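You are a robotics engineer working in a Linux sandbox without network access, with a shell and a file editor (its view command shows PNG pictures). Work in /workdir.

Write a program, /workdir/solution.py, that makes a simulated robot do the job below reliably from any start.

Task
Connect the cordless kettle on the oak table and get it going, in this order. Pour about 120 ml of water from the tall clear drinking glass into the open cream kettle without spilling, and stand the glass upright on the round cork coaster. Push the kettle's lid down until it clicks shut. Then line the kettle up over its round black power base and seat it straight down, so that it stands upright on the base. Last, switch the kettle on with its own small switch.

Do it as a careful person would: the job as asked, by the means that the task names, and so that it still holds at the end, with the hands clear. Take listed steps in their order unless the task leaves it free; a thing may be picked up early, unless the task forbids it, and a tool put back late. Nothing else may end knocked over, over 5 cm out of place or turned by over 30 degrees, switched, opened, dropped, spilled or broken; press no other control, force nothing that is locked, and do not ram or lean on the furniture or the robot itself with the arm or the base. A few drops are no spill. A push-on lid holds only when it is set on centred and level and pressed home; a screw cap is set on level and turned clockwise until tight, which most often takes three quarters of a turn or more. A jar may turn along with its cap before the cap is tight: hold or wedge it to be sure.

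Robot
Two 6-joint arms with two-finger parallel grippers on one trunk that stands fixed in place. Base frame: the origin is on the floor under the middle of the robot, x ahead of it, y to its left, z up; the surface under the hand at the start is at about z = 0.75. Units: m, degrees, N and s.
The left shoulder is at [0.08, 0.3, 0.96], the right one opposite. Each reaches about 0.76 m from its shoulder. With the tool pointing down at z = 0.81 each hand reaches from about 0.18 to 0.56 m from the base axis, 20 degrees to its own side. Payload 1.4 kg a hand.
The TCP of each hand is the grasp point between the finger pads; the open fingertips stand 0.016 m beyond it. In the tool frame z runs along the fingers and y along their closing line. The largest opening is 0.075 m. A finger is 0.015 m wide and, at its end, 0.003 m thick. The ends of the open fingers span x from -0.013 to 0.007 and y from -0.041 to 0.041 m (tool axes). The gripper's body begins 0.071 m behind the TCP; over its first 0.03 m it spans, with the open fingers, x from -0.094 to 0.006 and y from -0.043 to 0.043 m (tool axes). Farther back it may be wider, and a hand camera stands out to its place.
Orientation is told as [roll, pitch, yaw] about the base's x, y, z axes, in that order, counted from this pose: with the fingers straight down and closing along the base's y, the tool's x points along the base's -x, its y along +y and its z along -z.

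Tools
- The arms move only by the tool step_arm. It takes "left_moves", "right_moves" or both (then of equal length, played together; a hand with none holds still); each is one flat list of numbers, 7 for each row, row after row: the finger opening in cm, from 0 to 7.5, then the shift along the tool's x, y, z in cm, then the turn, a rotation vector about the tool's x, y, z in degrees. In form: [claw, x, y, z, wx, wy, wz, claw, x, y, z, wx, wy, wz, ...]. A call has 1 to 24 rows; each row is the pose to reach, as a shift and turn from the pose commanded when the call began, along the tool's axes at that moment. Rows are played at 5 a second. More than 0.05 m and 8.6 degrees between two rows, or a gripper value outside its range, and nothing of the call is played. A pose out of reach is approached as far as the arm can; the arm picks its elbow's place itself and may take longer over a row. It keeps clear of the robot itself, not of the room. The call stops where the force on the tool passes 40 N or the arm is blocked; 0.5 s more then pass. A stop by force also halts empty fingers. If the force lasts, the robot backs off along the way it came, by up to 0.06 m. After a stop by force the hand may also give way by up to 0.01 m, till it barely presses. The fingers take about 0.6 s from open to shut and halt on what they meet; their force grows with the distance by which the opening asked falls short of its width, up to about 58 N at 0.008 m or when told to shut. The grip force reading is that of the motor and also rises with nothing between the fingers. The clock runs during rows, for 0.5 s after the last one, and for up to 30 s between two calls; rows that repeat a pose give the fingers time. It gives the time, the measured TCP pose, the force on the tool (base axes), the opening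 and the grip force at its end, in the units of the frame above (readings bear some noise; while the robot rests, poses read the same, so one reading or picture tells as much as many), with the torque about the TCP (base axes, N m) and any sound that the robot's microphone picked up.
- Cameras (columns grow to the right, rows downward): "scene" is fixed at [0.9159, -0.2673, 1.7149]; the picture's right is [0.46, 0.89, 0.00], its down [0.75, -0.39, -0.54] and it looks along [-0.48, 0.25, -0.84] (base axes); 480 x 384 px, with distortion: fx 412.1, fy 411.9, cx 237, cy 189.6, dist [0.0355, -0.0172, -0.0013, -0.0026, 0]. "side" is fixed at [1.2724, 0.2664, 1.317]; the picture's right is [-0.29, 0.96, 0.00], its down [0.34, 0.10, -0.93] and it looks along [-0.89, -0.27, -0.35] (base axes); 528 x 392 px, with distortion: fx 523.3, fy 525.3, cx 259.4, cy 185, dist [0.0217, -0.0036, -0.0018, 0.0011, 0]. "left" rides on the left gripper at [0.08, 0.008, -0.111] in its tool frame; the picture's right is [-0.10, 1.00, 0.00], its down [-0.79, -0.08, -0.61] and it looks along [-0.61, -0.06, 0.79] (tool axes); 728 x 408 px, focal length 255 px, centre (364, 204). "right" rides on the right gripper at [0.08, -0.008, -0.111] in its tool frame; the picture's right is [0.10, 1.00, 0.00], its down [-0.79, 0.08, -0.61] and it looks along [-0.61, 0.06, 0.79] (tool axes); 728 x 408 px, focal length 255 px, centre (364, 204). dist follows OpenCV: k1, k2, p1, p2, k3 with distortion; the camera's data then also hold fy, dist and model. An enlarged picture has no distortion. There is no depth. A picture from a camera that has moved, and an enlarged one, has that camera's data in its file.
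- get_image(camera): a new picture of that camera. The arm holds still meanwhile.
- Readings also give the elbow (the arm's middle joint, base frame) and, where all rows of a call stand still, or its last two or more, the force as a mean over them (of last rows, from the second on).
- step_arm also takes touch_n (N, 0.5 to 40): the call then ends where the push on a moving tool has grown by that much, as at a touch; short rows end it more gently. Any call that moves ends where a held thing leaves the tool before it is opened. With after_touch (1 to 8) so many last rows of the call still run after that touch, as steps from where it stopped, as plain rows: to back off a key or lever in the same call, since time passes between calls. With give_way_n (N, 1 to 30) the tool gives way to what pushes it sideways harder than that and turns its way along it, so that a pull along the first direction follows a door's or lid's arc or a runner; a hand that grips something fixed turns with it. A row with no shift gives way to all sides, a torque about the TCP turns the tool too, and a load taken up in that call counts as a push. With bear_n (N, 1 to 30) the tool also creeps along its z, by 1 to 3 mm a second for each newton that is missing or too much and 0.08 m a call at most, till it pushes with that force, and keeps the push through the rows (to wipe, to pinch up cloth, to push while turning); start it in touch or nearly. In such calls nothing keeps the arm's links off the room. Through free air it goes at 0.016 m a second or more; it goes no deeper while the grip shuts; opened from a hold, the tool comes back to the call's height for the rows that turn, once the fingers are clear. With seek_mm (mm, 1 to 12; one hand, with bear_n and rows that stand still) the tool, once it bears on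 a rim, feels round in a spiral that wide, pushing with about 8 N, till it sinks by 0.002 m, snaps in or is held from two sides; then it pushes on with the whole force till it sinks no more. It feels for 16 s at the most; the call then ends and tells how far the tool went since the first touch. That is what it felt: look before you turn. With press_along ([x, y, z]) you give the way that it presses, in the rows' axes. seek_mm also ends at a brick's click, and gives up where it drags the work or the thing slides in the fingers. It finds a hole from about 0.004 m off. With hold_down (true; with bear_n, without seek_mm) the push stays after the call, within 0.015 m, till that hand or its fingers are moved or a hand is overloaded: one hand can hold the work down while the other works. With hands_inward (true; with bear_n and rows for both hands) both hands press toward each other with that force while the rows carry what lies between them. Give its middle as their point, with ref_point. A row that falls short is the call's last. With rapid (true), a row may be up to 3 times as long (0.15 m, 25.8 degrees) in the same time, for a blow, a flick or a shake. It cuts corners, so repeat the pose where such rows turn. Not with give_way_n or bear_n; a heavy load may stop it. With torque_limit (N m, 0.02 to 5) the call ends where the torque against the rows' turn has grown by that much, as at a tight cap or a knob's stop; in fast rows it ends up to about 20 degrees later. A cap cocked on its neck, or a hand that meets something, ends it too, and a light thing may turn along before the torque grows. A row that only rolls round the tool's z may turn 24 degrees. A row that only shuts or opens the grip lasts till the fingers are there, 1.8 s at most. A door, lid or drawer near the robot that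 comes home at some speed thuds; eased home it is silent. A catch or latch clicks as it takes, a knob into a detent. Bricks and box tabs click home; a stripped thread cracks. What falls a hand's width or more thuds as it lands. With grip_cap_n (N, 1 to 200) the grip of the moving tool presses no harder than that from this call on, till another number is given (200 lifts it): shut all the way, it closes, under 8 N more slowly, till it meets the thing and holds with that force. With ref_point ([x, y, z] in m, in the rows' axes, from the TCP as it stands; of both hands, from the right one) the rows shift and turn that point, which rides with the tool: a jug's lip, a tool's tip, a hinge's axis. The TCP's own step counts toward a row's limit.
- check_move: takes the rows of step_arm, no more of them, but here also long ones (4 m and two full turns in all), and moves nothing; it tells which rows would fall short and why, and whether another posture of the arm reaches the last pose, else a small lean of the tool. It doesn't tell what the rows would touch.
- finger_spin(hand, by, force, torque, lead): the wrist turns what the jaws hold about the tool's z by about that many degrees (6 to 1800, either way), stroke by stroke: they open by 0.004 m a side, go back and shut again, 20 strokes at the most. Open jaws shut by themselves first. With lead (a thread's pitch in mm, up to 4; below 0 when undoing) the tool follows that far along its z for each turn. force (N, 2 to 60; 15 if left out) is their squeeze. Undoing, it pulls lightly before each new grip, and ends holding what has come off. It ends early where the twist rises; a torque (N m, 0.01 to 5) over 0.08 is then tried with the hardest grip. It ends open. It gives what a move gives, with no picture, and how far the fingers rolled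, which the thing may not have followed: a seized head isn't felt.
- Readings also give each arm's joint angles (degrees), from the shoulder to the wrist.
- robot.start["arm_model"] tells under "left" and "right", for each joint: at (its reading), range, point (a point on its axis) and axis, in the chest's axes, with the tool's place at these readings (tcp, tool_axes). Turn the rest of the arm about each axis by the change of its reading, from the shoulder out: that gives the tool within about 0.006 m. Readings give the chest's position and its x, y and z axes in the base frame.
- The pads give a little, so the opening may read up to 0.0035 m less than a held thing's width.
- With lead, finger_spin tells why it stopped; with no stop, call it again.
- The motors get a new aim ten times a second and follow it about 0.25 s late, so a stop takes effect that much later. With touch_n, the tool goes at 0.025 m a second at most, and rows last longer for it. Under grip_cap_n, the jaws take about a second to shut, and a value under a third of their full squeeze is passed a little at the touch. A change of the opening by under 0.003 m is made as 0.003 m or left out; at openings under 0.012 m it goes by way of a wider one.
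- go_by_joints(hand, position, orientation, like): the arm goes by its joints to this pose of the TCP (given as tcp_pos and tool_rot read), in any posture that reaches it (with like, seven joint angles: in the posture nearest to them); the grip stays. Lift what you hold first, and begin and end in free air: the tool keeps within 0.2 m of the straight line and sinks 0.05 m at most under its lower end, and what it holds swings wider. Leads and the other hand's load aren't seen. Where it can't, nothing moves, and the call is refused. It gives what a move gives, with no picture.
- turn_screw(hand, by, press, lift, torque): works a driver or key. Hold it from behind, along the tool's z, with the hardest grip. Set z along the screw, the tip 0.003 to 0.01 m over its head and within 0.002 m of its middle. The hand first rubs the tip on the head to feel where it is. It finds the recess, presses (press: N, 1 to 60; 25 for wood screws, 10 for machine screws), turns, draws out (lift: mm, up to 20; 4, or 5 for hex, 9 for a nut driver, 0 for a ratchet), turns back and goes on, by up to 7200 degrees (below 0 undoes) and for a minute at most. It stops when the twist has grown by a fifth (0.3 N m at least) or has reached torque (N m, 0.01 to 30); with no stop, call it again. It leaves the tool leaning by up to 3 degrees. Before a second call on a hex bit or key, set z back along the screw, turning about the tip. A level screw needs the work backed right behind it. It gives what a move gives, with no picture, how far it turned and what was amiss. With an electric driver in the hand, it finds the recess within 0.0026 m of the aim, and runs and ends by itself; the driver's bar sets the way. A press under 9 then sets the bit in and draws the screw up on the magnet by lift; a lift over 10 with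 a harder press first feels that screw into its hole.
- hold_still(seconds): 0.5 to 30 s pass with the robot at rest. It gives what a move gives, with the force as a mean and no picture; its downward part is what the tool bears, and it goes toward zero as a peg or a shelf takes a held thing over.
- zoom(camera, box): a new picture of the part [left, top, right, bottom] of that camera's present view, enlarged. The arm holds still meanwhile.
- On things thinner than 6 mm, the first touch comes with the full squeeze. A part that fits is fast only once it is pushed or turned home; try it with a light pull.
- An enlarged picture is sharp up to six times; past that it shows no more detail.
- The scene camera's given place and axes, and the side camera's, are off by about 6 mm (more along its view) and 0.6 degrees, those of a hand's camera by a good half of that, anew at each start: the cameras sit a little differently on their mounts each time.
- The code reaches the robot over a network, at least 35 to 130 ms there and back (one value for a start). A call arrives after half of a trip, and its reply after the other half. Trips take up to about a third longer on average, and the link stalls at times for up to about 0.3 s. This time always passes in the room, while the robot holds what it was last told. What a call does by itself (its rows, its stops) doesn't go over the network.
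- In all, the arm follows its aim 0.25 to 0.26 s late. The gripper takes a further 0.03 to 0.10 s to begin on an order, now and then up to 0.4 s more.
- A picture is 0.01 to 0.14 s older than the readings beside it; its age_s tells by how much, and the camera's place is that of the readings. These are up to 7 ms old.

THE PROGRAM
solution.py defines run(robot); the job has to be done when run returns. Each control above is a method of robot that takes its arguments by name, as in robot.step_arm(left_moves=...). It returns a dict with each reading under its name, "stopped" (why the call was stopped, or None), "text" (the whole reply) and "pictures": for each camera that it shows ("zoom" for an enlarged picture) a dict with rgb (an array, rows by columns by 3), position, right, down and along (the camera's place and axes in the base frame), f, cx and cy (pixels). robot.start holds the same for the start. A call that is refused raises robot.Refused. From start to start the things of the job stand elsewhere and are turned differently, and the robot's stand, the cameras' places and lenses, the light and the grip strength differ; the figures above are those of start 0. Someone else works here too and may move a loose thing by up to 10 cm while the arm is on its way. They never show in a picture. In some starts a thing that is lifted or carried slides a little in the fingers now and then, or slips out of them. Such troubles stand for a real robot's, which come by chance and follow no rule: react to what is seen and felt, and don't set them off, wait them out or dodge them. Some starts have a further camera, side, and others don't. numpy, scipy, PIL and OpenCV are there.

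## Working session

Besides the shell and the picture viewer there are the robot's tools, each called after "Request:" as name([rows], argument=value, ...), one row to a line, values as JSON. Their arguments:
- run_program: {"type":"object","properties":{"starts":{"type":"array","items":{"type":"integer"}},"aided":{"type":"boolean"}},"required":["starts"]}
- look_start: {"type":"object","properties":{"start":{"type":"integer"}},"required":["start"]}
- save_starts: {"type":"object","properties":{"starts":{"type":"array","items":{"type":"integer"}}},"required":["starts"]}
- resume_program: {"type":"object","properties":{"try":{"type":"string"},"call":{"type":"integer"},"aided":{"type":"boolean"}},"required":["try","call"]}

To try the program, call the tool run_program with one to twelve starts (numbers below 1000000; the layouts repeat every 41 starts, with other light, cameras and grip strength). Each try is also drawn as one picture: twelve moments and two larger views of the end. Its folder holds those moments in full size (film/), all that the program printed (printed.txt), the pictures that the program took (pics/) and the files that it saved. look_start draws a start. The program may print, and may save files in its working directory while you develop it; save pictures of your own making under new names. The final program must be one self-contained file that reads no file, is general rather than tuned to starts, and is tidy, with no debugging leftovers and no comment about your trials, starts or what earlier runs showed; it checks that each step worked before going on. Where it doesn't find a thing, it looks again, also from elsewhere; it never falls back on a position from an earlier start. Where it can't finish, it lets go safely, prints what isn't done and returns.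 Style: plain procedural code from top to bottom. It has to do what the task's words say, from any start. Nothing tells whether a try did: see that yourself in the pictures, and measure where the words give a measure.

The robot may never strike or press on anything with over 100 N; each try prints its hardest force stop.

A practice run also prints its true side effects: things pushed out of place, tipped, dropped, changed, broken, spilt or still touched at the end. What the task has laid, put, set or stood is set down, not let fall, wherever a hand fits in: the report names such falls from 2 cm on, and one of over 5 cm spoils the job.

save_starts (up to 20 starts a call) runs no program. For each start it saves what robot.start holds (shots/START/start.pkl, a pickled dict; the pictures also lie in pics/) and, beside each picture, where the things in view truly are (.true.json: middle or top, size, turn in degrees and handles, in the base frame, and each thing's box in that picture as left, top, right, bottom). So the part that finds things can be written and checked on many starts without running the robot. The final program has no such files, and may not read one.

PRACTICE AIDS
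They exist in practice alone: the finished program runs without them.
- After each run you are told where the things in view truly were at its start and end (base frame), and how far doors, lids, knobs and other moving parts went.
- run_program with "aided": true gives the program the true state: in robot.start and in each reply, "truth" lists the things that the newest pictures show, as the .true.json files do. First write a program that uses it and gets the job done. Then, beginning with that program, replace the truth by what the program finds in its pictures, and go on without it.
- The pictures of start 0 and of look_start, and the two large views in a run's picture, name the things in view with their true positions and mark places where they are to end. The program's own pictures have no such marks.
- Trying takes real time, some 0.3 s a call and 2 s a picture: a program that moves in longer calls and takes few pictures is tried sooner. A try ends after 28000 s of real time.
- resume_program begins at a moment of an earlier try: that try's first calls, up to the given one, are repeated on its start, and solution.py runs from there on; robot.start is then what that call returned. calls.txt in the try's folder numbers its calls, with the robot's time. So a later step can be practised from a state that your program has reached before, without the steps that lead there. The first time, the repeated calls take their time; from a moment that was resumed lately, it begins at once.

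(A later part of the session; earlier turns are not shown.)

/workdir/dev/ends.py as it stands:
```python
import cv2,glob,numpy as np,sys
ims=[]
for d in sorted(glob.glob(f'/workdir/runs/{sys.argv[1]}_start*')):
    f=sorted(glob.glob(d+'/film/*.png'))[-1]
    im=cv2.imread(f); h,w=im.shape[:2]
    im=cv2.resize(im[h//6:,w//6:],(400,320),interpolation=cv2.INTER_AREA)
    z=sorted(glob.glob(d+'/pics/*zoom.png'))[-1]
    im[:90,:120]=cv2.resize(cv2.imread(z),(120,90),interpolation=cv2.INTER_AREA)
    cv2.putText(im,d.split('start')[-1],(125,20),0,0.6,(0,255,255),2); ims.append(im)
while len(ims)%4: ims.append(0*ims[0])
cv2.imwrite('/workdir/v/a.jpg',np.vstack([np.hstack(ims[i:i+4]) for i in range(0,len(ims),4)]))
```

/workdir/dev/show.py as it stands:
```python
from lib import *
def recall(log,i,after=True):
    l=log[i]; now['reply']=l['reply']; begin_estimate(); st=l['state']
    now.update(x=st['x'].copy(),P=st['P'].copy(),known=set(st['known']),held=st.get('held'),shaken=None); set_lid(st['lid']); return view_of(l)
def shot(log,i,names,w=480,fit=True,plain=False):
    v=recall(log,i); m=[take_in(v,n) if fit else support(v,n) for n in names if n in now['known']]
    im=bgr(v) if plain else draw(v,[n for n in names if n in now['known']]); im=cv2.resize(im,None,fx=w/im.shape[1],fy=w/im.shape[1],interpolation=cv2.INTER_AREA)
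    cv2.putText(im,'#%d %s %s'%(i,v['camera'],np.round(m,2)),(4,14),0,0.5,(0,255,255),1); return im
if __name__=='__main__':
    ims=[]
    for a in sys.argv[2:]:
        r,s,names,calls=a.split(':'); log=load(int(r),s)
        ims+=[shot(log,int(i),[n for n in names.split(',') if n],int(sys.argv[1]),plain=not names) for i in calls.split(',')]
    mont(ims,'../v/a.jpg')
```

View /workdir/v/a.jpg

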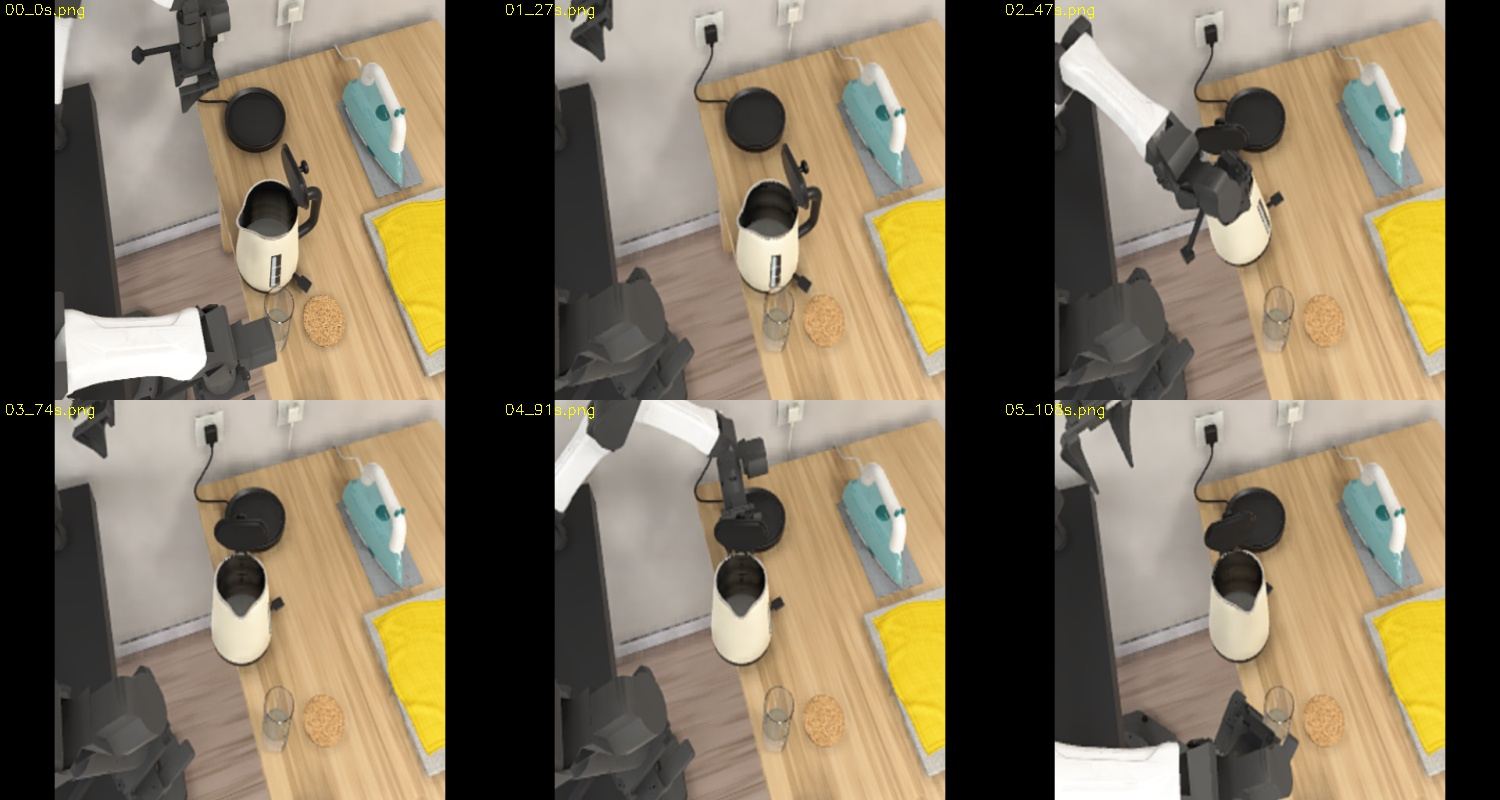

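Request:
run_program(starts=[228431,79943,768406,386454,939721,204079,381973,377945,743941,453886,834863,977306], aided=false)

```text
start 228431: the program ran to its end; ended at 363 s after 300 calls; force stops 0; side effects: none; picture: runs/057_start228431/film.png
truly, at the start (base frame, m): tall glass middle [0.479, -0.31, 0.838], turned -98.0 degrees; kettle middle [0.52, -0.075, 0.848], turned -82.0 degrees; coaster middle [0.71, -0.348, 0.753], turned 79.0 degrees; kettle lid middle [0.523, -0.097, 1.006], turned to 81.8 degrees (shut 0.0, open 82.0); kettle base top [0.531, 0.311, 0.767], turned -105.0 degrees; kettle switch middle [0.427, -0.113, 0.772], turned to 0.0 degrees (shut 0.0, open 14.0); kettle base cord middle [0.53, 0.334, 0.793]; kettle base middle [0.531, 0.311, 0.761], turned -105.0 degrees; kettle plug middle [0.52, 0.458, 0.89], turned 0.0 degrees; water jug middle [0.55, -0.65, 0.855], turned 120.0 degrees; sugar bowl lid middle [0.53, -0.41, 0.826], turned 90.0 degrees; sugar bowl middle [0.53, -0.41, 0.782], turned 90.0 degrees; spray bottle middle [0.52, -0.86, 0.885], turned 70.0 degrees; iron plug middle [0.77, 0.458, 0.89], turned 0.0 degrees; spray bottle trigger middle [0.507, -0.894, 0.975], turned to -0.0 degrees (shut 0.0, open 20.0); dial middle [0.7, -0.73, 0.798], turned to 0.0 degrees (shut 0.0, open 355.0)
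truly, at the end (base frame, m): tall glass middle [0.706, -0.348, 0.844], turned -147.0 degrees; kettle middle [0.511, 0.287, 0.868], turned -121.0 degrees; coaster middle [0.71, -0.348, 0.753], turned 79.0 degrees; kettle lid middle [0.516, 0.308, 0.971], turned to -0.0 degrees (shut 0.0, open 82.0); kettle base top [0.533, 0.316, 0.767], turned -106.0 degrees; kettle switch middle [0.425, 0.318, 0.775], turned to 14.0 degrees (shut 0.0, open 14.0); kettle plug middle [0.52, 0.458, 0.89], turned 0.0 degrees; sugar bowl lid middle [0.53, -0.41, 0.826], turned 90.0 degrees; kettle base cord middle [0.531, 0.341, 0.783]; kettle base middle [0.533, 0.316, 0.761], turned -106.0 degrees; sugar bowl middle [0.53, -0.41, 0.782], turned 90.0 degrees
truly, parts that move: kettle lid turns from 0 (shut) to 82 (open) degrees: 81.8 at the start, -0 to 82 on the way, -0 at the end; kettle switch turns from 0 (shut) to 14 (open) degrees: 0 at the start, 0 to 14 on the way, 14 at the end; spray bottle trigger turns from 0 (shut) to 20 (open) degrees: -0 at the start, -0 to -0 on the way, -0 at the end; dial turns from 0 (shut) to 355 (open) degrees: 0 at the start, 0 to 0 on the way, 0 at the end; iron heat dial turns from 0 (shut) to 270 (open) degrees: 0 at the start, 0 to 0 on the way, 0 at the end
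Poured about 116 ml.
Trouble with seating the kettle on its base: the kettle is not seated on its base.
All steps are done.

start 79943: the program ran to its end; ended at 245 s after 196 calls; force stops 0; side effects: none; picture: runs/057_start79943/film.png
truly, at the start (base frame, m): tall glass middle [0.34, -0.193, 0.838], turned 178.0 degrees; kettle middle [0.458, -0.007, 0.848], turned 15.0 degrees; coaster middle [0.527, -0.176, 0.753], turned 89.0 degrees; kettle lid middle [0.479, -0.001, 1.006], turned to 81.8 degrees (shut 0.0, open 82.0); kettle base top [0.398, 0.276, 0.767], turned 114.0 degrees; kettle switch middle [0.507, -0.094, 0.772], turned to 0.0 degrees (shut 0.0, open 14.0); sugar bowl lid middle [0.38, -0.36, 0.826], turned 90.0 degrees; sugar bowl middle [0.38, -0.36, 0.782], turned 90.0 degrees; kettle base middle [0.398, 0.276, 0.761], turned 114.0 degrees; kettle base cord middle [0.333, 0.444, 0.773]; kettle plug middle [0.37, 0.508, 0.89], turned 0.0 degrees; upholstery button middle [0.625, -0.39, 0.758], turned 90.0 degrees; iron plug middle [0.62, 0.508, 0.89], turned 0.0 degrees; water jug middle [0.4, -0.6, 0.855], turned 120.0 degrees; upholstery button middle [0.62, -0.5, 0.758], turned 90.0 degrees; upholstery button middle [0.67, -0.45, 0.758], turned 90.0 degrees
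truly, at the end (base frame, m): tall glass middle [0.524, -0.175, 0.844], turned 137.0 degrees; kettle middle [0.378, 0.25, 0.864], turned -129.0 degrees; coaster middle [0.527, -0.176, 0.753], turned 89.0 degrees; kettle lid middle [0.396, 0.271, 0.965], turned to -0.0 degrees (shut 0.0, open 82.0); kettle base top [0.398, 0.276, 0.767], turned 114.0 degrees; kettle switch middle [0.289, 0.292, 0.779], turned to 14.0 degrees (shut 0.0, open 14.0); sugar bowl lid middle [0.38, -0.36, 0.826], turned 90.0 degrees; kettle plug middle [0.37, 0.508, 0.89], turned 0.0 degrees; sugar bowl middle [0.38, -0.36, 0.782], turned 90.0 degrees; kettle base cord middle [0.333, 0.444, 0.773]; kettle base middle [0.398, 0.276, 0.761], turned 114.0 degrees; water jug middle [0.4, -0.6, 0.855], turned 120.0 degrees
truly, parts that move: kettle lid turns from 0 (shut) to 82 (open) degrees: 81.8 at the start, -0 to 82 on the way, -0 at the end; kettle switch turns from 0 (shut) to 14 (open) degrees: 0 at the start, 0 to 14 on the way, 14 at the end; iron heat dial turns from 0 (shut) to 270 (open) degrees: 0 at the start, 0 to 0 on the way, 0 at the end
Poured about 120 ml.
All steps are done.

start 768406: the program ran to its end; ended at 304 s after 243 calls; force stops 0; side effects: none; picture: runs/057_start768406/film.png
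truly, at the start (base frame, m): tall glass middle [0.442, -0.168, 0.838], turned -31.0 degrees; kettle middle [0.506, 0.049, 0.848], turned 10.0 degrees; coaster middle [0.623, -0.196, 0.753], turned 172.0 degrees; kettle lid middle [0.527, 0.054, 1.006], turned to 81.8 degrees (shut 0.0, open 82.0); kettle base top [0.481, 0.361, 0.767], turned -89.0 degrees; kettle switch middle [0.546, -0.042, 0.772], turned to 0.0 degrees (shut 0.0, open 14.0); sugar bowl lid middle [0.48, -0.36, 0.826], turned 90.0 degrees; sugar bowl middle [0.48, -0.36, 0.782], turned 90.0 degrees; kettle base cord middle [0.511, 0.38, 0.799]; kettle base middle [0.481, 0.361, 0.761], turned -89.0 degrees; kettle plug middle [0.47, 0.508, 0.89], turned 0.0 degrees; water jug middle [0.5, -0.6, 0.855], turned 120.0 degrees; iron plug middle [0.72, 0.508, 0.89], turned 0.0 degrees
truly, at the end (base frame, m): tall glass middle [0.621, -0.194, 0.844], turned -64.0 degrees; kettle middle [0.463, 0.34, 0.868], turned -113.0 degrees; coaster middle [0.623, -0.196, 0.753], turned 172.0 degrees; kettle lid middle [0.466, 0.363, 0.97], turned to -0.0 degrees (shut 0.0, open 82.0); kettle base top [0.479, 0.371, 0.767], turned -83.0 degrees; kettle switch middle [0.374, 0.357, 0.775], turned to 14.0 degrees (shut 0.0, open 14.0); sugar bowl lid middle [0.48, -0.36, 0.826], turned 90.0 degrees; kettle plug middle [0.47, 0.508, 0.89], turned 0.0 degrees; sugar bowl middle [0.48, -0.36, 0.782], turned 90.0 degrees; kettle base middle [0.479, 0.371, 0.761], turned -83.0 degrees; kettle base cord middle [0.51, 0.396, 0.785]
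truly, parts that move: kettle lid turns from 0 (shut) to 82 (open) degrees: 81.8 at the start, -0 to 82 on the way, -0 at the end; kettle switch turns from 0 (shut) to 14 (open) degrees: 0 at the start, 0 to 14 on the way, 14 at the end; iron heat dial turns from 0 (shut) to 270 (open) degrees: 0 at the start, 0 to 0 on the way, 0 at the end
Poured about 117 ml.
All steps are done.

start 386454: the program ran to its end; ended at 311 s after 260 calls; force stops 0; side effects: none; picture: runs/057_start386454/film.png
truly, at the start (base frame, m): tall glass middle [0.342, -0.243, 0.838], turned 51.0 degrees; kettle middle [0.502, 0.007, 0.848], turned -163.0 degrees; coaster middle [0.543, -0.234, 0.753], turned 143.0 degrees; kettle lid middle [0.481, 0.0, 1.006], turned to 81.8 degrees (shut 0.0, open 82.0); kettle base top [0.51, 0.313, 0.767], turned 2.0 degrees; kettle switch middle [0.45, 0.092, 0.772], turned to 0.0 degrees (shut 0.0, open 14.0); sugar bowl lid middle [0.38, -0.36, 0.826], turned 90.0 degrees; sugar bowl middle [0.38, -0.36, 0.782], turned 90.0 degrees; kettle base middle [0.51, 0.313, 0.761], turned 2.0 degrees; kettle base cord middle [0.486, 0.433, 0.797]; upholstery button middle [0.625, -0.39, 0.758], turned 90.0 degrees; iron plug middle [0.62, 0.508, 0.89], turned 0.0 degrees; water jug middle [0.4, -0.6, 0.855], turned 120.0 degrees; upholstery button middle [0.62, -0.5, 0.758], turned 90.0 degrees; upholstery button middle [0.67, -0.45, 0.758], turned 90.0 degrees; lid middle [0.66, -0.6, 0.839], turned 90.0 degrees
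truly, at the end (base frame, m): tall glass middle [0.541, -0.236, 0.844], turned 60.0 degrees; kettle middle [0.49, 0.29, 0.864], turned -124.0 degrees; coaster middle [0.543, -0.234, 0.753], turned 143.0 degrees; kettle lid middle [0.506, 0.313, 0.965], turned to -0.0 degrees (shut 0.0, open 82.0); kettle base top [0.51, 0.313, 0.767], turned 2.0 degrees; kettle switch middle [0.398, 0.323, 0.779], turned to 14.0 degrees (shut 0.0, open 14.0); sugar bowl lid middle [0.38, -0.36, 0.826], turned 90.0 degrees; kettle plug middle [0.37, 0.508, 0.89], turned 0.0 degrees; sugar bowl middle [0.38, -0.36, 0.782], turned 90.0 degrees; kettle base cord middle [0.486, 0.433, 0.797]; kettle base middle [0.51, 0.313, 0.761], turned 2.0 degrees; water jug middle [0.4, -0.6, 0.855], turned 120.0 degrees
truly, parts that move: kettle lid turns from 0 (shut) to 82 (open) degrees: 81.8 at the start, -0 to 81.9 on the way, -0 at the end; kettle switch turns from 0 (shut) to 14 (open) degrees: 0 at the start, 0 to 14 on the way, 14 at the end; iron heat dial turns from 0 (shut) to 270 (open) degrees: 0 at the start, 0 to 0 on the way, 0 at the end
Poured about 120 ml.
All steps are done.

start 939721: the program ran to its end; ended at 271 s after 226 calls; force stops 0; side effects: none; picture: runs/057_start939721/film.png
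truly, at the start (base frame, m): tall glass middle [0.3, -0.296, 0.838], turned -166.0 degrees; kettle middle [0.437, -0.112, 0.848], turned 0.0 degrees; coaster middle [0.484, -0.305, 0.753], turned -172.0 degrees; kettle lid middle [0.459, -0.112, 1.006], turned to 81.8 degrees (shut 0.0, open 82.0); kettle base top [0.428, 0.279, 0.767], turned 98.0 degrees; kettle switch middle [0.461, -0.209, 0.772], turned to 0.0 degrees (shut 0.0, open 14.0); kettle base middle [0.428, 0.279, 0.761], turned 98.0 degrees; sugar bowl lid middle [0.33, -0.41, 0.826], turned 90.0 degrees; kettle plug middle [0.32, 0.458, 0.89], turned 0.0 degrees; sugar bowl middle [0.33, -0.41, 0.782], turned 90.0 degrees; kettle base cord middle [0.311, 0.416, 0.775]; iron plug middle [0.57, 0.458, 0.89], turned 0.0 degrees; upholstery button middle [0.575, -0.44, 0.758], turned 90.0 degrees; upholstery button middle [0.62, -0.5, 0.758], turned 90.0 degrees; upholstery button middle [0.57, -0.55, 0.758], turned 90.0 degrees; armrest cover middle [0.72, -0.216, 0.765], its own corners [[0.844, -0.373, 0.765], [0.843, -0.079, 0.765], [0.616, -0.069, 0.769], [0.616, -0.361, 0.766]], 100% lying open
truly, at the end (base frame, m): tall glass middle [0.481, -0.304, 0.844], turned -93.0 degrees; kettle middle [0.408, 0.253, 0.864], turned -130.0 degrees; coaster middle [0.484, -0.305, 0.753], turned -172.0 degrees; kettle lid middle [0.426, 0.274, 0.965], turned to -0.0 degrees (shut 0.0, open 82.0); kettle base top [0.428, 0.279, 0.767], turned 98.0 degrees; kettle switch middle [0.32, 0.296, 0.779], turned to 14.0 degrees (shut 0.0, open 14.0); kettle plug middle [0.32, 0.458, 0.89], turned 0.0 degrees; sugar bowl lid middle [0.33, -0.41, 0.826], turned 90.0 degrees; kettle base cord middle [0.311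, 0.416, 0.775]; sugar bowl middle [0.33, -0.41, 0.782], turned 90.0 degrees; kettle base middle [0.428, 0.279, 0.761], turned 98.0 degrees; iron plug middle [0.57, 0.458, 0.89], turned 0.0 degrees
truly, parts that move: kettle lid turns from 0 (shut) to 82 (open) degrees: 81.8 at the start, -0 to 82 on the way, -0 at the end; kettle switch turns from 0 (shut) to 14 (open) degrees: 0 at the start, 0 to 14 on the way, 14 at the end; iron heat dial turns from 0 (shut) to 270 (open) degrees: 0 at the start, 0 to 0 on the way, 0 at the end
Poured about 121 ml.
All steps are done.

start 204079: the program ran to its end; ended at 277 s after 230 calls; force stops 0; side effects: none; picture: runs/057_start204079/film.png
truly, at the start (base frame, m): tall glass middle [0.371, -0.224, 0.838], turned -23.0 degrees; kettle middle [0.479, -0.011, 0.848], turned 81.0 degrees; coaster middle [0.506, -0.332, 0.753], turned 87.0 degrees; kettle lid middle [0.482, 0.011, 1.006], turned to 81.8 degrees (shut 0.0, open 82.0); kettle base top [0.424, 0.23, 0.767], turned -7.0 degrees; kettle switch middle [0.578, -0.002, 0.772], turned to 0.0 degrees (shut 0.0, open 14.0); kettle base cord middle [0.444, 0.383, 0.798]; sugar bowl lid middle [0.38, -0.36, 0.826], turned 90.0 degrees; kettle base middle [0.424, 0.23, 0.761], turned -7.0 degrees; sugar bowl middle [0.38, -0.36, 0.782], turned 90.0 degrees; upholstery button middle [0.625, -0.39, 0.758], turned 90.0 degrees; kettle plug middle [0.37, 0.508, 0.89], turned 0.0 degrees; upholstery button middle [0.67, -0.45, 0.758], turned 90.0 degrees; upholstery button middle [0.62, -0.5, 0.758], turned 90.0 degrees; iron plug middle [0.62, 0.508, 0.89], turned 0.0 degrees; armrest cover middle [0.77, -0.166, 0.765], its own corners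 [[0.894, -0.323, 0.765], [0.893, -0.029, 0.765], [0.666, -0.019, 0.769], [0.666, -0.311, 0.766]], 100% lying open
truly, at the end (base frame, m): tall glass middle [0.501, -0.333, 0.844], turned -101.0 degrees; kettle middle [0.403, 0.206, 0.864], turned -135.0 degrees; coaster middle [0.506, -0.332, 0.753], turned 87.0 degrees; kettle lid middle [0.423, 0.225, 0.965], turned to -0.0 degrees (shut 0.0, open 82.0); kettle base top [0.424, 0.23, 0.767], turned -7.0 degrees; kettle switch middle [0.319, 0.257, 0.779], turned to 14.0 degrees (shut 0.0, open 14.0); sugar bowl lid middle [0.38, -0.36, 0.826], turned 90.0 degrees; kettle plug middle [0.37, 0.508, 0.89], turned 0.0 degrees; sugar bowl middle [0.38, -0.36, 0.782], turned 90.0 degrees; kettle base cord middle [0.444, 0.383, 0.798]; kettle base middle [0.424, 0.23, 0.761], turned -7.0 degrees; water jug middle [0.4, -0.6, 0.855], turned 120.0 degrees
truly, parts that move: kettle lid turns from 0 (shut) to 82 (open) degrees: 81.8 at the start, -0 to 81.9 on the way, -0 at the end; kettle switch turns from 0 (shut) to 14 (open) degrees: 0 at the start, 0 to 14 on the way, 14 at the end; iron heat dial turns from 0 (shut) to 270 (open) degrees: 0 at the start, 0 to 0 on the way, 0 at the end
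Poured about 123 ml.
All steps are done.

start 381973: the program ran to its end; ended at 254 s after 204 calls; force stops 0; side effects: none; picture: runs/057_start381973/film.png
truly, at the start (base frame, m): tall glass middle [0.378, -0.253, 0.838], turned -25.0 degrees; kettle middle [0.476, -0.035, 0.848], turned -160.0 degrees; coaster middle [0.519, -0.244, 0.753], turned 26.0 degrees; kettle lid middle [0.456, -0.043, 1.006], turned to 81.8 degrees (shut 0.0, open 82.0); kettle base top [0.39, 0.251, 0.767], turned 60.0 degrees; kettle switch middle [0.421, 0.048, 0.772], turned to 0.0 degrees (shut 0.0, open 14.0); kettle base middle [0.39, 0.251, 0.761], turned 60.0 degrees; sugar bowl lid middle [0.38, -0.36, 0.826], turned 90.0 degrees; sugar bowl middle [0.38, -0.36, 0.782], turned 90.0 degrees; kettle base cord middle [0.367, 0.45, 0.773]; upholstery button middle [0.625, -0.39, 0.758], turned 90.0 degrees; kettle plug middle [0.37, 0.508, 0.89], turned 0.0 degrees; upholstery button middle [0.67, -0.45, 0.758], turned 90.0 degrees; upholstery button middle [0.62, -0.5, 0.758], turned 90.0 degrees; iron plug middle [0.62, 0.508, 0.89], turned 0.0 degrees; armrest cover middle [0.77, -0.166, 0.765], its own corners [[0.894, -0.323, 0.765], [0.893, -0.029, 0.765], [0.666, -0.019, 0.769], [0.666, -0.311, 0.766]], 100% lying open
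truly, at the end (base frame, m): tall glass middle [0.519, -0.243, 0.844], turned 14.0 degrees; kettle middle [0.37, 0.228, 0.864], turned -135.0 degrees; coaster middle [0.519, -0.244, 0.753], turned 25.0 degrees; kettle lid middle [0.391, 0.247, 0.965], turned to -0.0 degrees (shut 0.0, open 82.0); kettle base top [0.39, 0.251, 0.767], turned 60.0 degrees; kettle switch middle [0.287, 0.279, 0.779], turned to 14.0 degrees (shut 0.0, open 14.0); sugar bowl lid middle [0.38, -0.36, 0.826], turned 90.0 degrees; kettle plug middle [0.37, 0.508, 0.89], turned 0.0 degrees; sugar bowl middle [0.38, -0.36, 0.782], turned 90.0 degrees; kettle base middle [0.39, 0.251, 0.761], turned 60.0 degrees; kettle base cord middle [0.367, 0.45, 0.773]; water jug middle [0.4, -0.6, 0.855], turned 120.0 degrees
truly, parts that move: kettle lid turns from 0 (shut) to 82 (open) degrees: 81.8 at the start, -0 to 81.9 on the way, -0 at the end; kettle switch turns from 0 (shut) to 14 (open) degrees: 0 at the start, 0 to 14 on the way, 14 at the end; iron heat dial turns from 0 (shut) to 270 (open) degrees: 0 at the start, 0 to 0 on the way, 0 at the end
Poured about 120 ml.
All steps are done.

start 377945: the program ran to its end; ended at 266 s after 220 calls; force stops 0; side effects: none; picture: runs/057_start377945/film.png
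truly, at the start (base frame, m): tall glass middle [0.354, -0.251, 0.838], turned 39.0 degrees; kettle middle [0.466, 0.012, 0.848], turned -5.0 degrees; coaster middle [0.491, -0.145, 0.753], turned -87.0 degrees; kettle lid middle [0.488, 0.011, 1.006], turned to 81.8 degrees (shut 0.0, open 82.0); kettle base top [0.434, 0.288, 0.767], turned 50.0 degrees; kettle switch middle [0.481, -0.086, 0.772], turned to 0.0 degrees (shut 0.0, open 14.0); sugar bowl lid middle [0.33, -0.36, 0.826], turned 90.0 degrees; kettle base middle [0.434, 0.288, 0.761], turned 50.0 degrees; sugar bowl middle [0.33, -0.36, 0.782], turned 90.0 degrees; kettle base cord middle [0.376, 0.46, 0.773]; upholstery button middle [0.575, -0.39, 0.758], turned 90.0 degrees; iron plug middle [0.57, 0.508, 0.89], turned 0.0 degrees; upholstery button middle [0.57, -0.5, 0.758], turned 90.0 degrees; upholstery button middle [0.62, -0.45, 0.758], turned 90.0 degrees; water jug middle [0.35, -0.6, 0.855], turned 120.0 degrees; iron heat dial middle [0.73, 0.185, 0.835], turned to 0.0 degrees (shut 0.0, open 270.0)
truly, at the end (base frame, m): tall glass middle [0.49, -0.148, 0.844], turned 119.0 degrees; kettle middle [0.409, 0.261, 0.864], turned -130.0 degrees; coaster middle [0.491, -0.145, 0.753], turned -87.0 degrees; kettle lid middle [0.428, 0.282, 0.965], turned to -0.0 degrees (shut 0.0, open 82.0); kettle base top [0.434, 0.288, 0.767], turned 50.0 degrees; kettle switch middle [0.321, 0.305, 0.778], turned to 14.0 degrees (shut 0.0, open 14.0); sugar bowl lid middle [0.33, -0.36, 0.826], turned 90.0 degrees; kettle plug middle [0.32, 0.508, 0.89], turned 0.0 degrees; sugar bowl middle [0.33, -0.36, 0.782], turned 90.0 degrees; kettle base middle [0.434, 0.288, 0.761], turned 50.0 degrees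; kettle base cord middle [0.376, 0.46, 0.773]; water jug middle [0.35, -0.6, 0.855], turned 120.0 degrees; iron plug middle [0.57, 0.508, 0.89], turned 0.0 degrees
truly, parts that move: kettle lid turns from 0 (shut) to 82 (open) degrees: 81.8 at the start, -0 to 82 on the way, -0 at the end; kettle switch turns from 0 (shut) to 14 (open) degrees: 0 at the start, 0 to 14 on the way, 14 at the end; iron heat dial turns from 0 (shut) to 270 (open) degrees: 0 at the start, 0 to 0 on the way, 0 at the end
Poured about 117 ml.
All steps are done.

start 743941: the program ran to its end; ended at 237 s after 200 calls; force stops 0; side effects: none; picture: runs/057_start743941/film.png
truly, at the start (base frame, m): tall glass middle [0.483, -0.263, 0.838], turned 168.0 degrees; kettle middle [0.532, 0.006, 0.848], turned -18.0 degrees; coaster middle [0.644, -0.334, 0.753], turned -90.0 degrees; kettle lid middle [0.553, 0.0, 1.006], turned to 81.8 degrees (shut 0.0, open 82.0); kettle base top [0.524, 0.286, 0.767], turned 28.0 degrees; kettle switch middle [0.525, -0.093, 0.772], turned to 0.0 degrees (shut 0.0, open 14.0); kettle base middle [0.524, 0.286, 0.761], turned 28.0 degrees; sugar bowl lid middle [0.48, -0.36, 0.826], turned 90.0 degrees; kettle plug middle [0.47, 0.508, 0.89], turned 0.0 degrees; sugar bowl middle [0.48, -0.36, 0.782], turned 90.0 degrees; kettle base cord middle [0.52, 0.455, 0.774]; water jug middle [0.5, -0.6, 0.855], turned 120.0 degrees; iron plug middle [0.72, 0.508, 0.89], turned 0.0 degrees; upholstery button middle [0.725, -0.39, 0.758], turned 90.0 degrees
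truly, at the end (base frame, m): tall glass middle [0.643, -0.335, 0.844], turned 168.0 degrees; kettle middle [0.506, 0.261, 0.864], turned -124.0 degrees; coaster middle [0.644, -0.334, 0.753], turned -90.0 degrees; kettle lid middle [0.523, 0.283, 0.965], turned to -0.0 degrees (shut 0.0, open 82.0); kettle switch middle [0.414, 0.295, 0.779], turned to 14.0 degrees (shut 0.0, open 14.0); sugar bowl lid middle [0.48, -0.36, 0.826], turned 90.0 degrees; kettle plug middle [0.47, 0.508, 0.89], turned 0.0 degrees; sugar bowl middle [0.48, -0.36, 0.782], turned 90.0 degrees; kettle base middle [0.524, 0.286, 0.761], turned 28.0 degrees; kettle base cord middle [0.52, 0.455, 0.774]
truly, parts that move: kettle lid turns from 0 (shut) to 82 (open) degrees: 81.8 at the start, -0 to 82 on the way, -0 at the end; kettle switch turns from 0 (shut) to 14 (open) degrees: 0 at the start, 0 to 14 on the way, 14 at the end; iron heat dial turns from 0 (shut) to 270 (open) degrees: 0 at the start, 0 to 0 on the way, 0 at the end
Poured about 117 ml.
All steps are done.

start 453886: the program ran to its end; ended at 263 s after 221 calls; force stops 0; side effects: none; picture: runs/057_start453886/film.png
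truly, at the start (base frame, m): tall glass middle [0.333, -0.128, 0.838], turned -140.0 degrees; kettle middle [0.468, 0.035, 0.848], turned -4.0 degrees; coaster middle [0.476, -0.135, 0.753], turned -103.0 degrees; kettle lid middle [0.49, 0.034, 1.006], turned to 81.8 degrees (shut 0.0, open 82.0); kettle base top [0.443, 0.325, 0.767], turned 13.0 degrees; kettle switch middle [0.485, -0.063, 0.772], turned to 0.0 degrees (shut 0.0, open 14.0); sugar bowl lid middle [0.33, -0.31, 0.826], turned 90.0 degrees; sugar bowl middle [0.33, -0.31, 0.782], turned 90.0 degrees; kettle base middle [0.443, 0.325, 0.761], turned 13.0 degrees; kettle base cord middle [0.423, 0.473, 0.793]; upholstery button middle [0.575, -0.34, 0.758], turned 90.0 degrees; water jug middle [0.35, -0.55, 0.855], turned 120.0 degrees; upholstery button middle [0.62, -0.4, 0.758], turned 90.0 degrees; iron plug middle [0.57, 0.558, 0.89], turned 0.0 degrees; lid middle [0.61, -0.55, 0.839], turned 90.0 degrees; button jar middle [0.61, -0.55, 0.796], turned 90.0 degrees
truly, at the end (base frame, m): tall glass middle [0.477, -0.136, 0.844], turned -161.0 degrees; kettle middle [0.427, 0.298, 0.864], turned -119.0 degrees; coaster middle [0.476, -0.135, 0.753], turned -103.0 degrees; kettle lid middle [0.441, 0.322, 0.965], turned to -0.0 degrees (shut 0.0, open 82.0); kettle switch middle [0.332, 0.324, 0.779], turned to 14.0 degrees (shut 0.0, open 14.0); sugar bowl lid middle [0.33, -0.31, 0.826], turned 90.0 degrees; sugar bowl middle [0.33, -0.31, 0.782], turned 90.0 degrees; kettle plug middle [0.32, 0.558, 0.89], turned 0.0 degrees; water jug middle [0.35, -0.55, 0.855], turned 120.0 degrees; kettle base middle [0.443, 0.325, 0.761], turned 13.0 degrees; kettle base cord middle [0.423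, 0.473, 0.793]
truly, parts that move: kettle lid turns from 0 (shut) to 82 (open) degrees: 81.8 at the start, -0 to 82 on the way, -0 at the end; kettle switch turns from 0 (shut) to 14 (open) degrees: 0 at the start, 0 to 14 on the way, 14 at the end; dial turns from 0 (shut) to 355 (open) degrees: 0 at the start, 0 to 0 on the way, 0 at the end; iron heat dial turns from 0 (shut) to 270 (open) degrees: 0 at the start, 0 to 0 on the way, 0 at the end
Poured about 120 ml.
All steps are done.

start 834863: the program ran to its end; ended at 228 s after 202 calls; force stops 0; side effects: none; picture: runs/057_start834863/film.png
truly, at the start (base frame, m): tall glass middle [0.441, -0.22, 0.838], turned 157.0 degrees; kettle middle [0.442, -0.044, 0.848], turned 90.0 degrees; coaster middle [0.568, -0.306, 0.753], turned -84.0 degrees; kettle lid middle [0.442, -0.022, 1.006], turned to 81.8 degrees (shut 0.0, open 82.0); kettle base top [0.495, 0.259, 0.767], turned -164.0 degrees; kettle switch middle [0.539, -0.02, 0.772], turned to 0.0 degrees (shut 0.0, open 14.0); kettle base cord middle [0.41, 0.322, 0.789]; kettle plug middle [0.42, 0.458, 0.89], turned 0.0 degrees; kettle base middle [0.495, 0.259, 0.761], turned -164.0 degrees; sugar bowl lid middle [0.43, -0.41, 0.826], turned 90.0 degrees; sugar bowl middle [0.43, -0.41, 0.782], turned 90.0 degrees; iron plug middle [0.67, 0.458, 0.89], turned 0.0 degrees; water jug middle [0.45, -0.65, 0.855], turned 120.0 degrees; upholstery button middle [0.675, -0.44, 0.758], turned 90.0 degrees
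truly, at the end (base frame, m): tall glass middle [0.566, -0.308, 0.844], turned 101.0 degrees; kettle middle [0.475, 0.234, 0.864], turned -130.0 degrees; coaster middle [0.568, -0.306, 0.753], turned -84.0 degrees; kettle lid middle [0.494, 0.255, 0.965], turned to -0.0 degrees (shut 0.0, open 82.0); kettle base top [0.495, 0.259, 0.767], turned -164.0 degrees; kettle switch middle [0.387, 0.277, 0.779], turned to 14.0 degrees (shut 0.0, open 14.0); kettle plug middle [0.42, 0.458, 0.89], turned 0.0 degrees; kettle base cord middle [0.41, 0.322, 0.789]; sugar bowl lid middle [0.43, -0.41, 0.826], turned 90.0 degrees; sugar bowl middle [0.43, -0.41, 0.782], turned 90.0 degrees; kettle base middle [0.495, 0.259, 0.761], turned -164.0 degrees
truly, parts that move: kettle lid turns from 0 (shut) to 82 (open) degrees: 81.8 at the start, -0 to 81.9 on the way, -0 at the end; kettle switch turns from 0 (shut) to 14 (open) degrees: 0 at the start, 0 to 14 on the way, 14 at the end; iron heat dial turns from 0 (shut) to 270 (open) degrees: 0 at the start, 0 to 0 on the way, 0 at the end
Poured about 120 ml.
All steps are done.

start 977306: the program ran to its end; ended at 297 s after 242 calls; force stops 0; side effects: none; picture: runs/057_start977306/film.png
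truly, at the start (base frame, m): tall glass middle [0.345, -0.15, 0.838], turned 155.0 degrees; kettle middle [0.482, -0.008, 0.848], turned -2.0 degrees; coaster middle [0.522, -0.266, 0.753], turned 147.0 degrees; kettle lid middle [0.504, -0.009, 1.006], turned to 81.8 degrees (shut 0.0, open 82.0); kettle base top [0.381, 0.411, 0.767], turned 66.0 degrees; kettle switch middle [0.502, -0.106, 0.772], turned to 0.0 degrees (shut 0.0, open 14.0); sugar bowl lid middle [0.38, -0.31, 0.826], turned 90.0 degrees; sugar bowl middle [0.38, -0.31, 0.782], turned 90.0 degrees; kettle base middle [0.381, 0.411, 0.761], turned 66.0 degrees; kettle plug middle [0.37, 0.558, 0.89], turned 0.0 degrees; water jug middle [0.4, -0.55, 0.855], turned 120.0 degrees; kettle base cord middle [0.336, 0.535, 0.777]; upholstery button middle [0.625, -0.34, 0.758], turned 90.0 degrees; upholstery button middle [0.62, -0.45, 0.758], turned 90.0 degrees; upholstery button middle [0.67, -0.4, 0.758], turned 90.0 degrees; iron plug middle [0.62, 0.558, 0.89], turned 0.0 degrees
truly, at the end (base frame, m): tall glass middle [0.522, -0.267, 0.844], turned 156.0 degrees; kettle middle [0.372, 0.38, 0.864], turned -104.0 degrees; coaster middle [0.522, -0.266, 0.753], turned 147.0 degrees; kettle lid middle [0.38, 0.407, 0.965], turned to -0.0 degrees (shut 0.0, open 82.0); kettle switch middle [0.274, 0.381, 0.779], turned to 14.0 degrees (shut 0.0, open 14.0); sugar bowl lid middle [0.38, -0.31, 0.826], turned 90.0 degrees; sugar bowl middle [0.38, -0.31, 0.782], turned 90.0 degrees; kettle plug middle [0.37, 0.558, 0.89], turned 0.0 degrees; kettle base middle [0.381, 0.411, 0.761], turned 66.0 degrees; water jug middle [0.4, -0.55, 0.855], turned 120.0 degrees; kettle base cord middle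 [0.336, 0.535, 0.777]
truly, parts that move: kettle lid turns from 0 (shut) to 82 (open) degrees: 81.8 at the start, -0 to 82 on the way, -0 at the end; kettle switch turns from 0 (shut) to 14 (open) degrees: 0 at the start, 0 to 14 on the way, 14 at the end; dial turns from 0 (shut) to 355 (open) degrees: 0 at the start, 0 to 0 on the way, 0 at the end; iron heat dial turns from 0 (shut) to 270 (open) degrees: 0 at the start, 0 to 0 on the way, 0 at the end
Poured about 123 ml.
All steps are done.
```

```bash
cd /workdir; export OMP_NUM_THREADS=1 OPENBLAS_NUM_THREADS=1; python dev/ends.py 057
```

```text
(no output)
```

View /workdir/v/a.jpg

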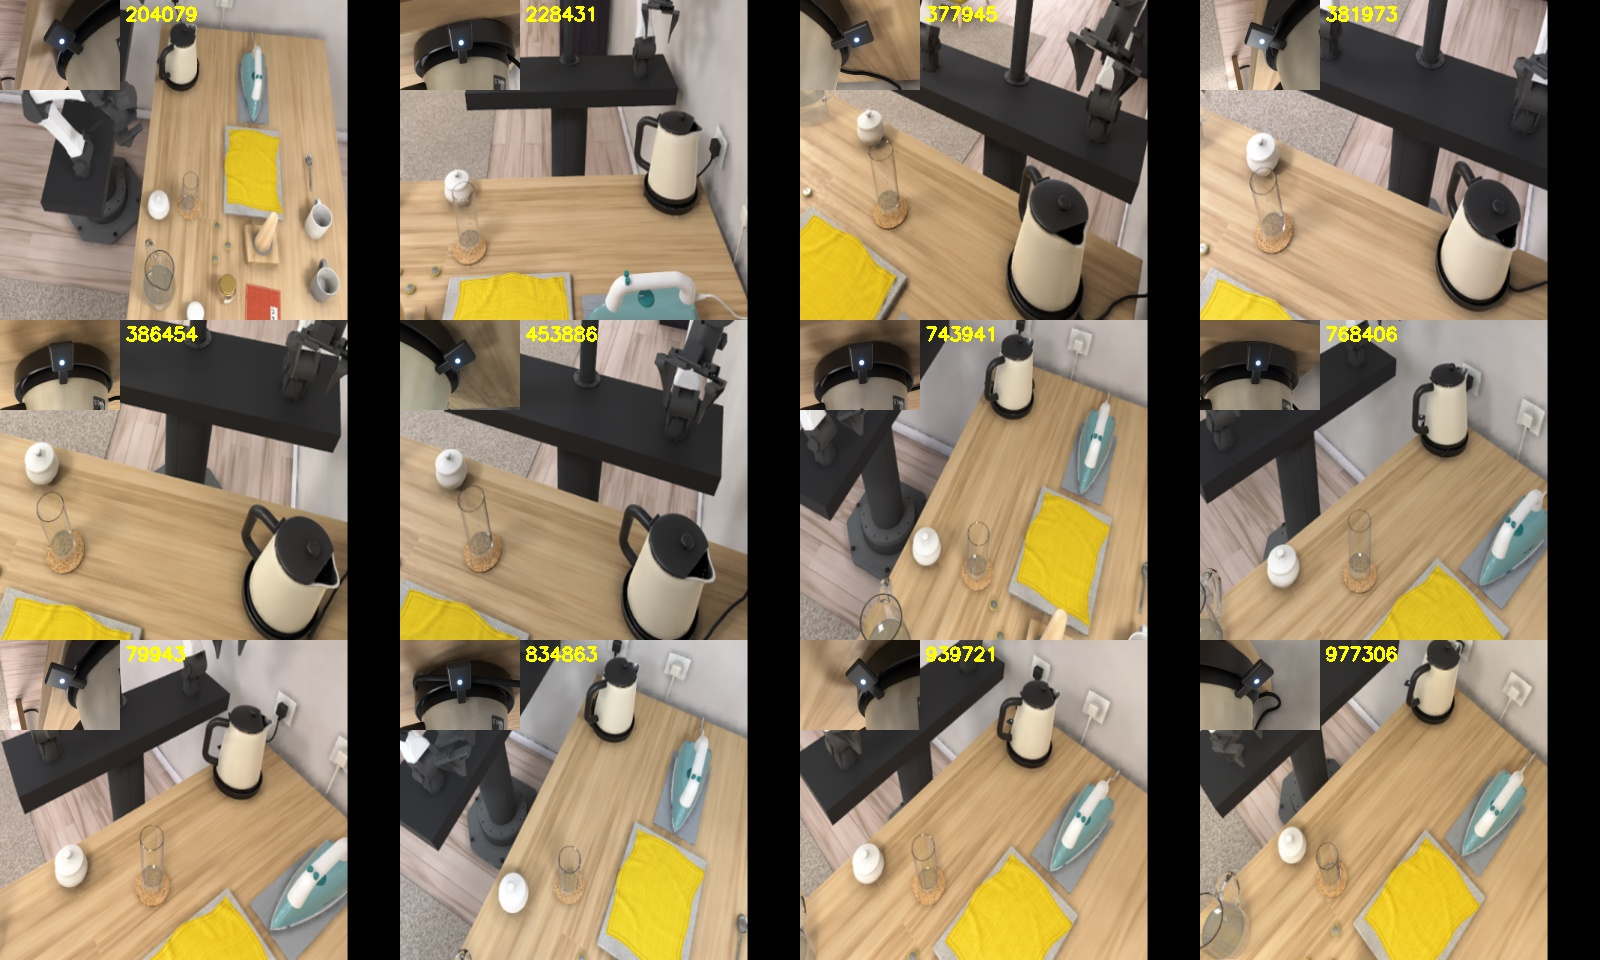

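```bash
cd /workdir; for f in dev/x_sw.py dev/u3.py dev/x_resume.py dev/mk.sh; do echo "== $f"; head -60 $f; done; sed -n '/^def switch_on/,$p' src/p5*
```

```text
== dev/x_sw.py

real_seat = seat_kettle
def off_base():
    global seat_kettle
    reach("left", "kettle", CARRY_WAYS, 0.045)
    set_opening("left", 0.028)
    move("left", pose("kettle") @ at(-0.015) @ CARRY_WAYS[-1], 0.005)
    grasp("left", "kettle", 0.045, 0.021)
    lift(0.045, FULL_KETTLE)
    goal = at(0.50, 0.04, TABLE) @ rot(2, 185 * DEG)
    carry(np.concatenate([way_to(at(z=0.035) @ goal), [at(z=0.047) @ goal]]), None, 0.045, 8 * DEG)
    set_down(goal)
    let_go()
    observe("kettle", [look("left")] + look_at("kettle", ["right"]))
    seat_kettle = lambda: None
    try:
        switch_on(); print("LIT OFF BASE")
    except RuntimeError as e: print("off base:", e)
    seat_kettle = real_seat
    clear_hands()
STEPS = [("lid", shut_lid), ("off", off_base), ("switch", lambda: switch_on())]
== dev/u3.py
from show import *
ims=[]
for r,s in ((27,20),(21,0),(22,14),(22,25),(22,31),(21,3)):
    log=load(r,s); i=11
    st=log[18]['state']; now['reply']=log[i]['reply']; begin_estimate(); now.update(x=st['x'].copy(),P=st['P'].copy(),known=set(st['known']),shaken=None); v=view_of(log[i])
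    u=project(v,(pose('base')@at(0,0.02,0.02))[None,:3,3])[0].astype(int)
    im=np.pad((255*(bgr(v)/255.)**0.6).astype(np.uint8),((100,100),(100,100),(0,0)))[u[1]+30:u[1]+170,u[0]:u[0]+200][::-1,::-1]; ims.append(cv2.resize(im,None,fx=2.4,fy=2.4,interpolation=cv2.INTER_CUBIC))
    t=log[-1]['truth']; k=t['kettle']; print(r,s,'tilt',k['tilt'],'foot',k['foot_top_z'],'base',t['kettle base']['centre'],t['kettle base']['yaw'],log[11]['truth'].get('kettle base cord'))
cv2.imwrite('../v/a.jpg',np.vstack([np.hstack(ims[:3]),np.hstack(ims[3:])]))
== dev/x_resume.py

# dev only: go on from the seating step in a resumed try
STEPS = STEPS[3:]
_begin = begin
def rise(hand): take_up_aim(hand)
def begin(robot):
    pictures = {}
    for c in ("scene", "side", "left", "right"):
        try: pictures[c] = robot.get_image(camera=c)["pictures"][c]
        except robot.Refused: pass
    robot.start = dict(robot.start, pictures=pictures)
    _begin(robot); set_lid(0.0)
== dev/mk.sh
#!/bin/bash
cd /workdir; if [ "$1" = final ]; then cat src/p[1-9].py > solution.py; else cat src/p[1-9].py "$@" dev/harness.py > solution.py; fi; python -c "import ast;ast.parse(open('solution.py').read())"; wc -l solution.py
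def switch_on():
    """Press the paddle down with the shut fingers until it clicks, and see that its lamp stays lit."""
    seat_kettle()
    merit, path = plan_switch()
    if merit < 0:
        raise RuntimeError("the switch is out of reach")
    reach("left", "kettle", path[:2], 0.0)
    if not lamp_is_lit():
        press_until_click("left", pose("kettle") @ path[2], np.arange(0.002, 0.017, 0.002))
    leave("left", pose("kettle") @ path[0])
    if not lamp_is_lit():
        raise RuntimeError("the switch's lamp is not lit")


# ---------------------------------------------------------------- the job

# Each step in words, its function, and the things that must be seen before it is tried again.
STEPS = [("pouring the water into the kettle", pour, ["kettle", "glass"]),
         ("standing the glass on the coaster", stand_glass, ["glass"]),
         ("shutting the lid", shut_lid, ["kettle"]),
         ("seating the kettle on its base", seat_kettle, ["kettle"]),
         ("switching the kettle on", switch_on, ["kettle"])]


def begin(robot):
    now.update(robot=robot, reply=robot.start, clicks=0, wall=0.475, wanted={}, held=None)
    now.update(full=None, level=None, tipped=None, poured_by=(None, None), lag=0.35 * DEG, seatings=0)
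    now.update(aim={hand: read_pose(hand) for hand in HANDS}, trim={hand: np.zeros(6) for hand in HANDS},
               opening=dict.fromkeys(HANDS, WIDEST), way_out=dict.fromkeys(HANDS), shunned={hand: [] for hand in HANDS})
    begin_estimate()
    now["whole"] = {camera: make_view(camera, picture) for camera, picture in robot.start["pictures"].items()}
    for hand in HANDS:
        rise(hand)
        see_fingers(now["whole"][hand])


def put_back():
    """Stand what is held where it was taken; or right where it is, if that is near or there is no way."""
    held = now["held"]
    if held["weight"] > 0 and still_held():
        follow()
        here, goal = pose(held["name"]), held["home"]
        try:
            if apart(here, goal) > 0.03:
                carry(np.concatenate([way_to(at(z=0.025) @ goal), [at(z=0.037) @ goal]]), None, 0.04, 8 * DEG)
        except RuntimeError as trouble:
            print(f"The {held['name']} cannot be taken back: {trouble}.")
        if still_held():
            here = pose(held["name"])
            set_down(resting(held["name"], here[0, 3], here[1, 3], yaw_of(here)))


def withdraw(hand):
    draw_back(hand)
    travel(hand, survey_poses(hand)[0], WIDEST)


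def clear_hands():
    """Put down and let go of what is held, and take both hands up and away."""
    actions = [(put_back,), (let_go,)] if now["held"] else []
    for action, *arguments in actions + [(withdraw, hand) for hand in HANDS]:
        try:
            action(*arguments)
        except (RuntimeError, now["robot"].Refused) as trouble:
            print(f"Trouble with clearing the hands: {trouble}.")


def run(robot):
    begin(robot)
    for number, (words, step, needed) in enumerate(STEPS):
        for attempt in range(7):
            try:
                know_all()
                if attempt:
                    survey(WORK, needed)
                step()
                break
            except (RuntimeError, robot.Refused) as trouble:
                print(f"Trouble with {words}: {trouble}.")
                clear_hands()
        else:
            print("Not done: " + "; ".join(words for words, _, _ in STEPS[number:]) + ".")
            return
    clear_hands()
    print("All steps are done.")
```

```bash
cd /workdir; grep -rl "LIT OFF BASE\|off base:" runs/*/printed.txt | while read f; do echo $f; head -5 $f; done; cd dev; export OMP_NUM_THREADS=1; python u3.py 2>&1 | cut -c1-700
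```

```text
runs/025_start22/printed.txt
off base: the switch's lamp is not lit
All steps are done.
calls 118 sim 158.4 real 239 cpu 27
27 20 tilt 5 foot [0.758, 0.978] base [0.53, 0.315, 0.761] -104.0 {'name': 'kettle base cord', 'centre': [0.53, 0.334, 0.793], 'corners': [[0.52, 0.447, 0.86], [0.542, 0.218, 0.756], [0.553, 0.226, 0.756], [0.52, 0.447, 0.86]], 'top_z': 0.86, 'n': 11}
21 0 tilt 4 foot [0.76, 0.973] base [0.431, 0.363, 0.761] -55.0 {'name': 'kettle base cord', 'centre': [0.451, 0.4, 0.79], 'corners': [[0.42, 0.496, 0.853], [0.506, 0.305, 0.76], [0.514, 0.311, 0.753], [0.42, 0.497, 0.86]], 'top_z': 0.86, 'n': 11}
22 14 tilt 6 foot [0.759, 0.98] base [0.432, 0.419, 0.761] -113.0 {'name': 'kettle base cord', 'centre': [0.426, 0.434, 0.793], 'corners': [[0.42, 0.547, 0.86], [0.432, 0.318, 0.756], [0.444, 0.324, 0.756], [0.42, 0.547, 0.86]], 'top_z': 0.86, 'n': 11}
22 25 tilt 5 foot [0.759, 0.976] base [0.48, 0.371, 0.761] -83.0 {'name': 'kettle base cord', 'centre': [0.511, 0.38, 0.799], 'corners': [[0.47, 0.497, 0.86], [0.53, 0.267, 0.763], [0.536, 0.272, 0.775], [0.47, 0.497, 0.86]], 'top_z': 0.86, 'n': 11}
22 31 tilt 6 foot [0.758, 0.978] base [0.531, 0.311, 0.761] -103.0 {'name': 'kettle base cord', 'centre': [0.531, 0.335, 0.793], 'corners': [[0.52, 0.447, 0.86], [0.545, 0.218, 0.757], [0.556, 0.226, 0.757], [0.52, 0.447, 0.86]], 'top_z': 0.86, 'n': 11}
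21 3 tilt 2 foot [0.764, 0.969] base [0.43, 0.411, 0.761] -150.0 {'name': 'kettle base cord', 'centre': [0.381, 0.441, 0.791], 'corners': [[0.355, 0.338, 0.765], [0.394, 0.336, 0.758], [0.42, 0.547, 0.86], [0.42, 0.547, 0.86]], 'top_z': 0.86, 'n': 11}
```

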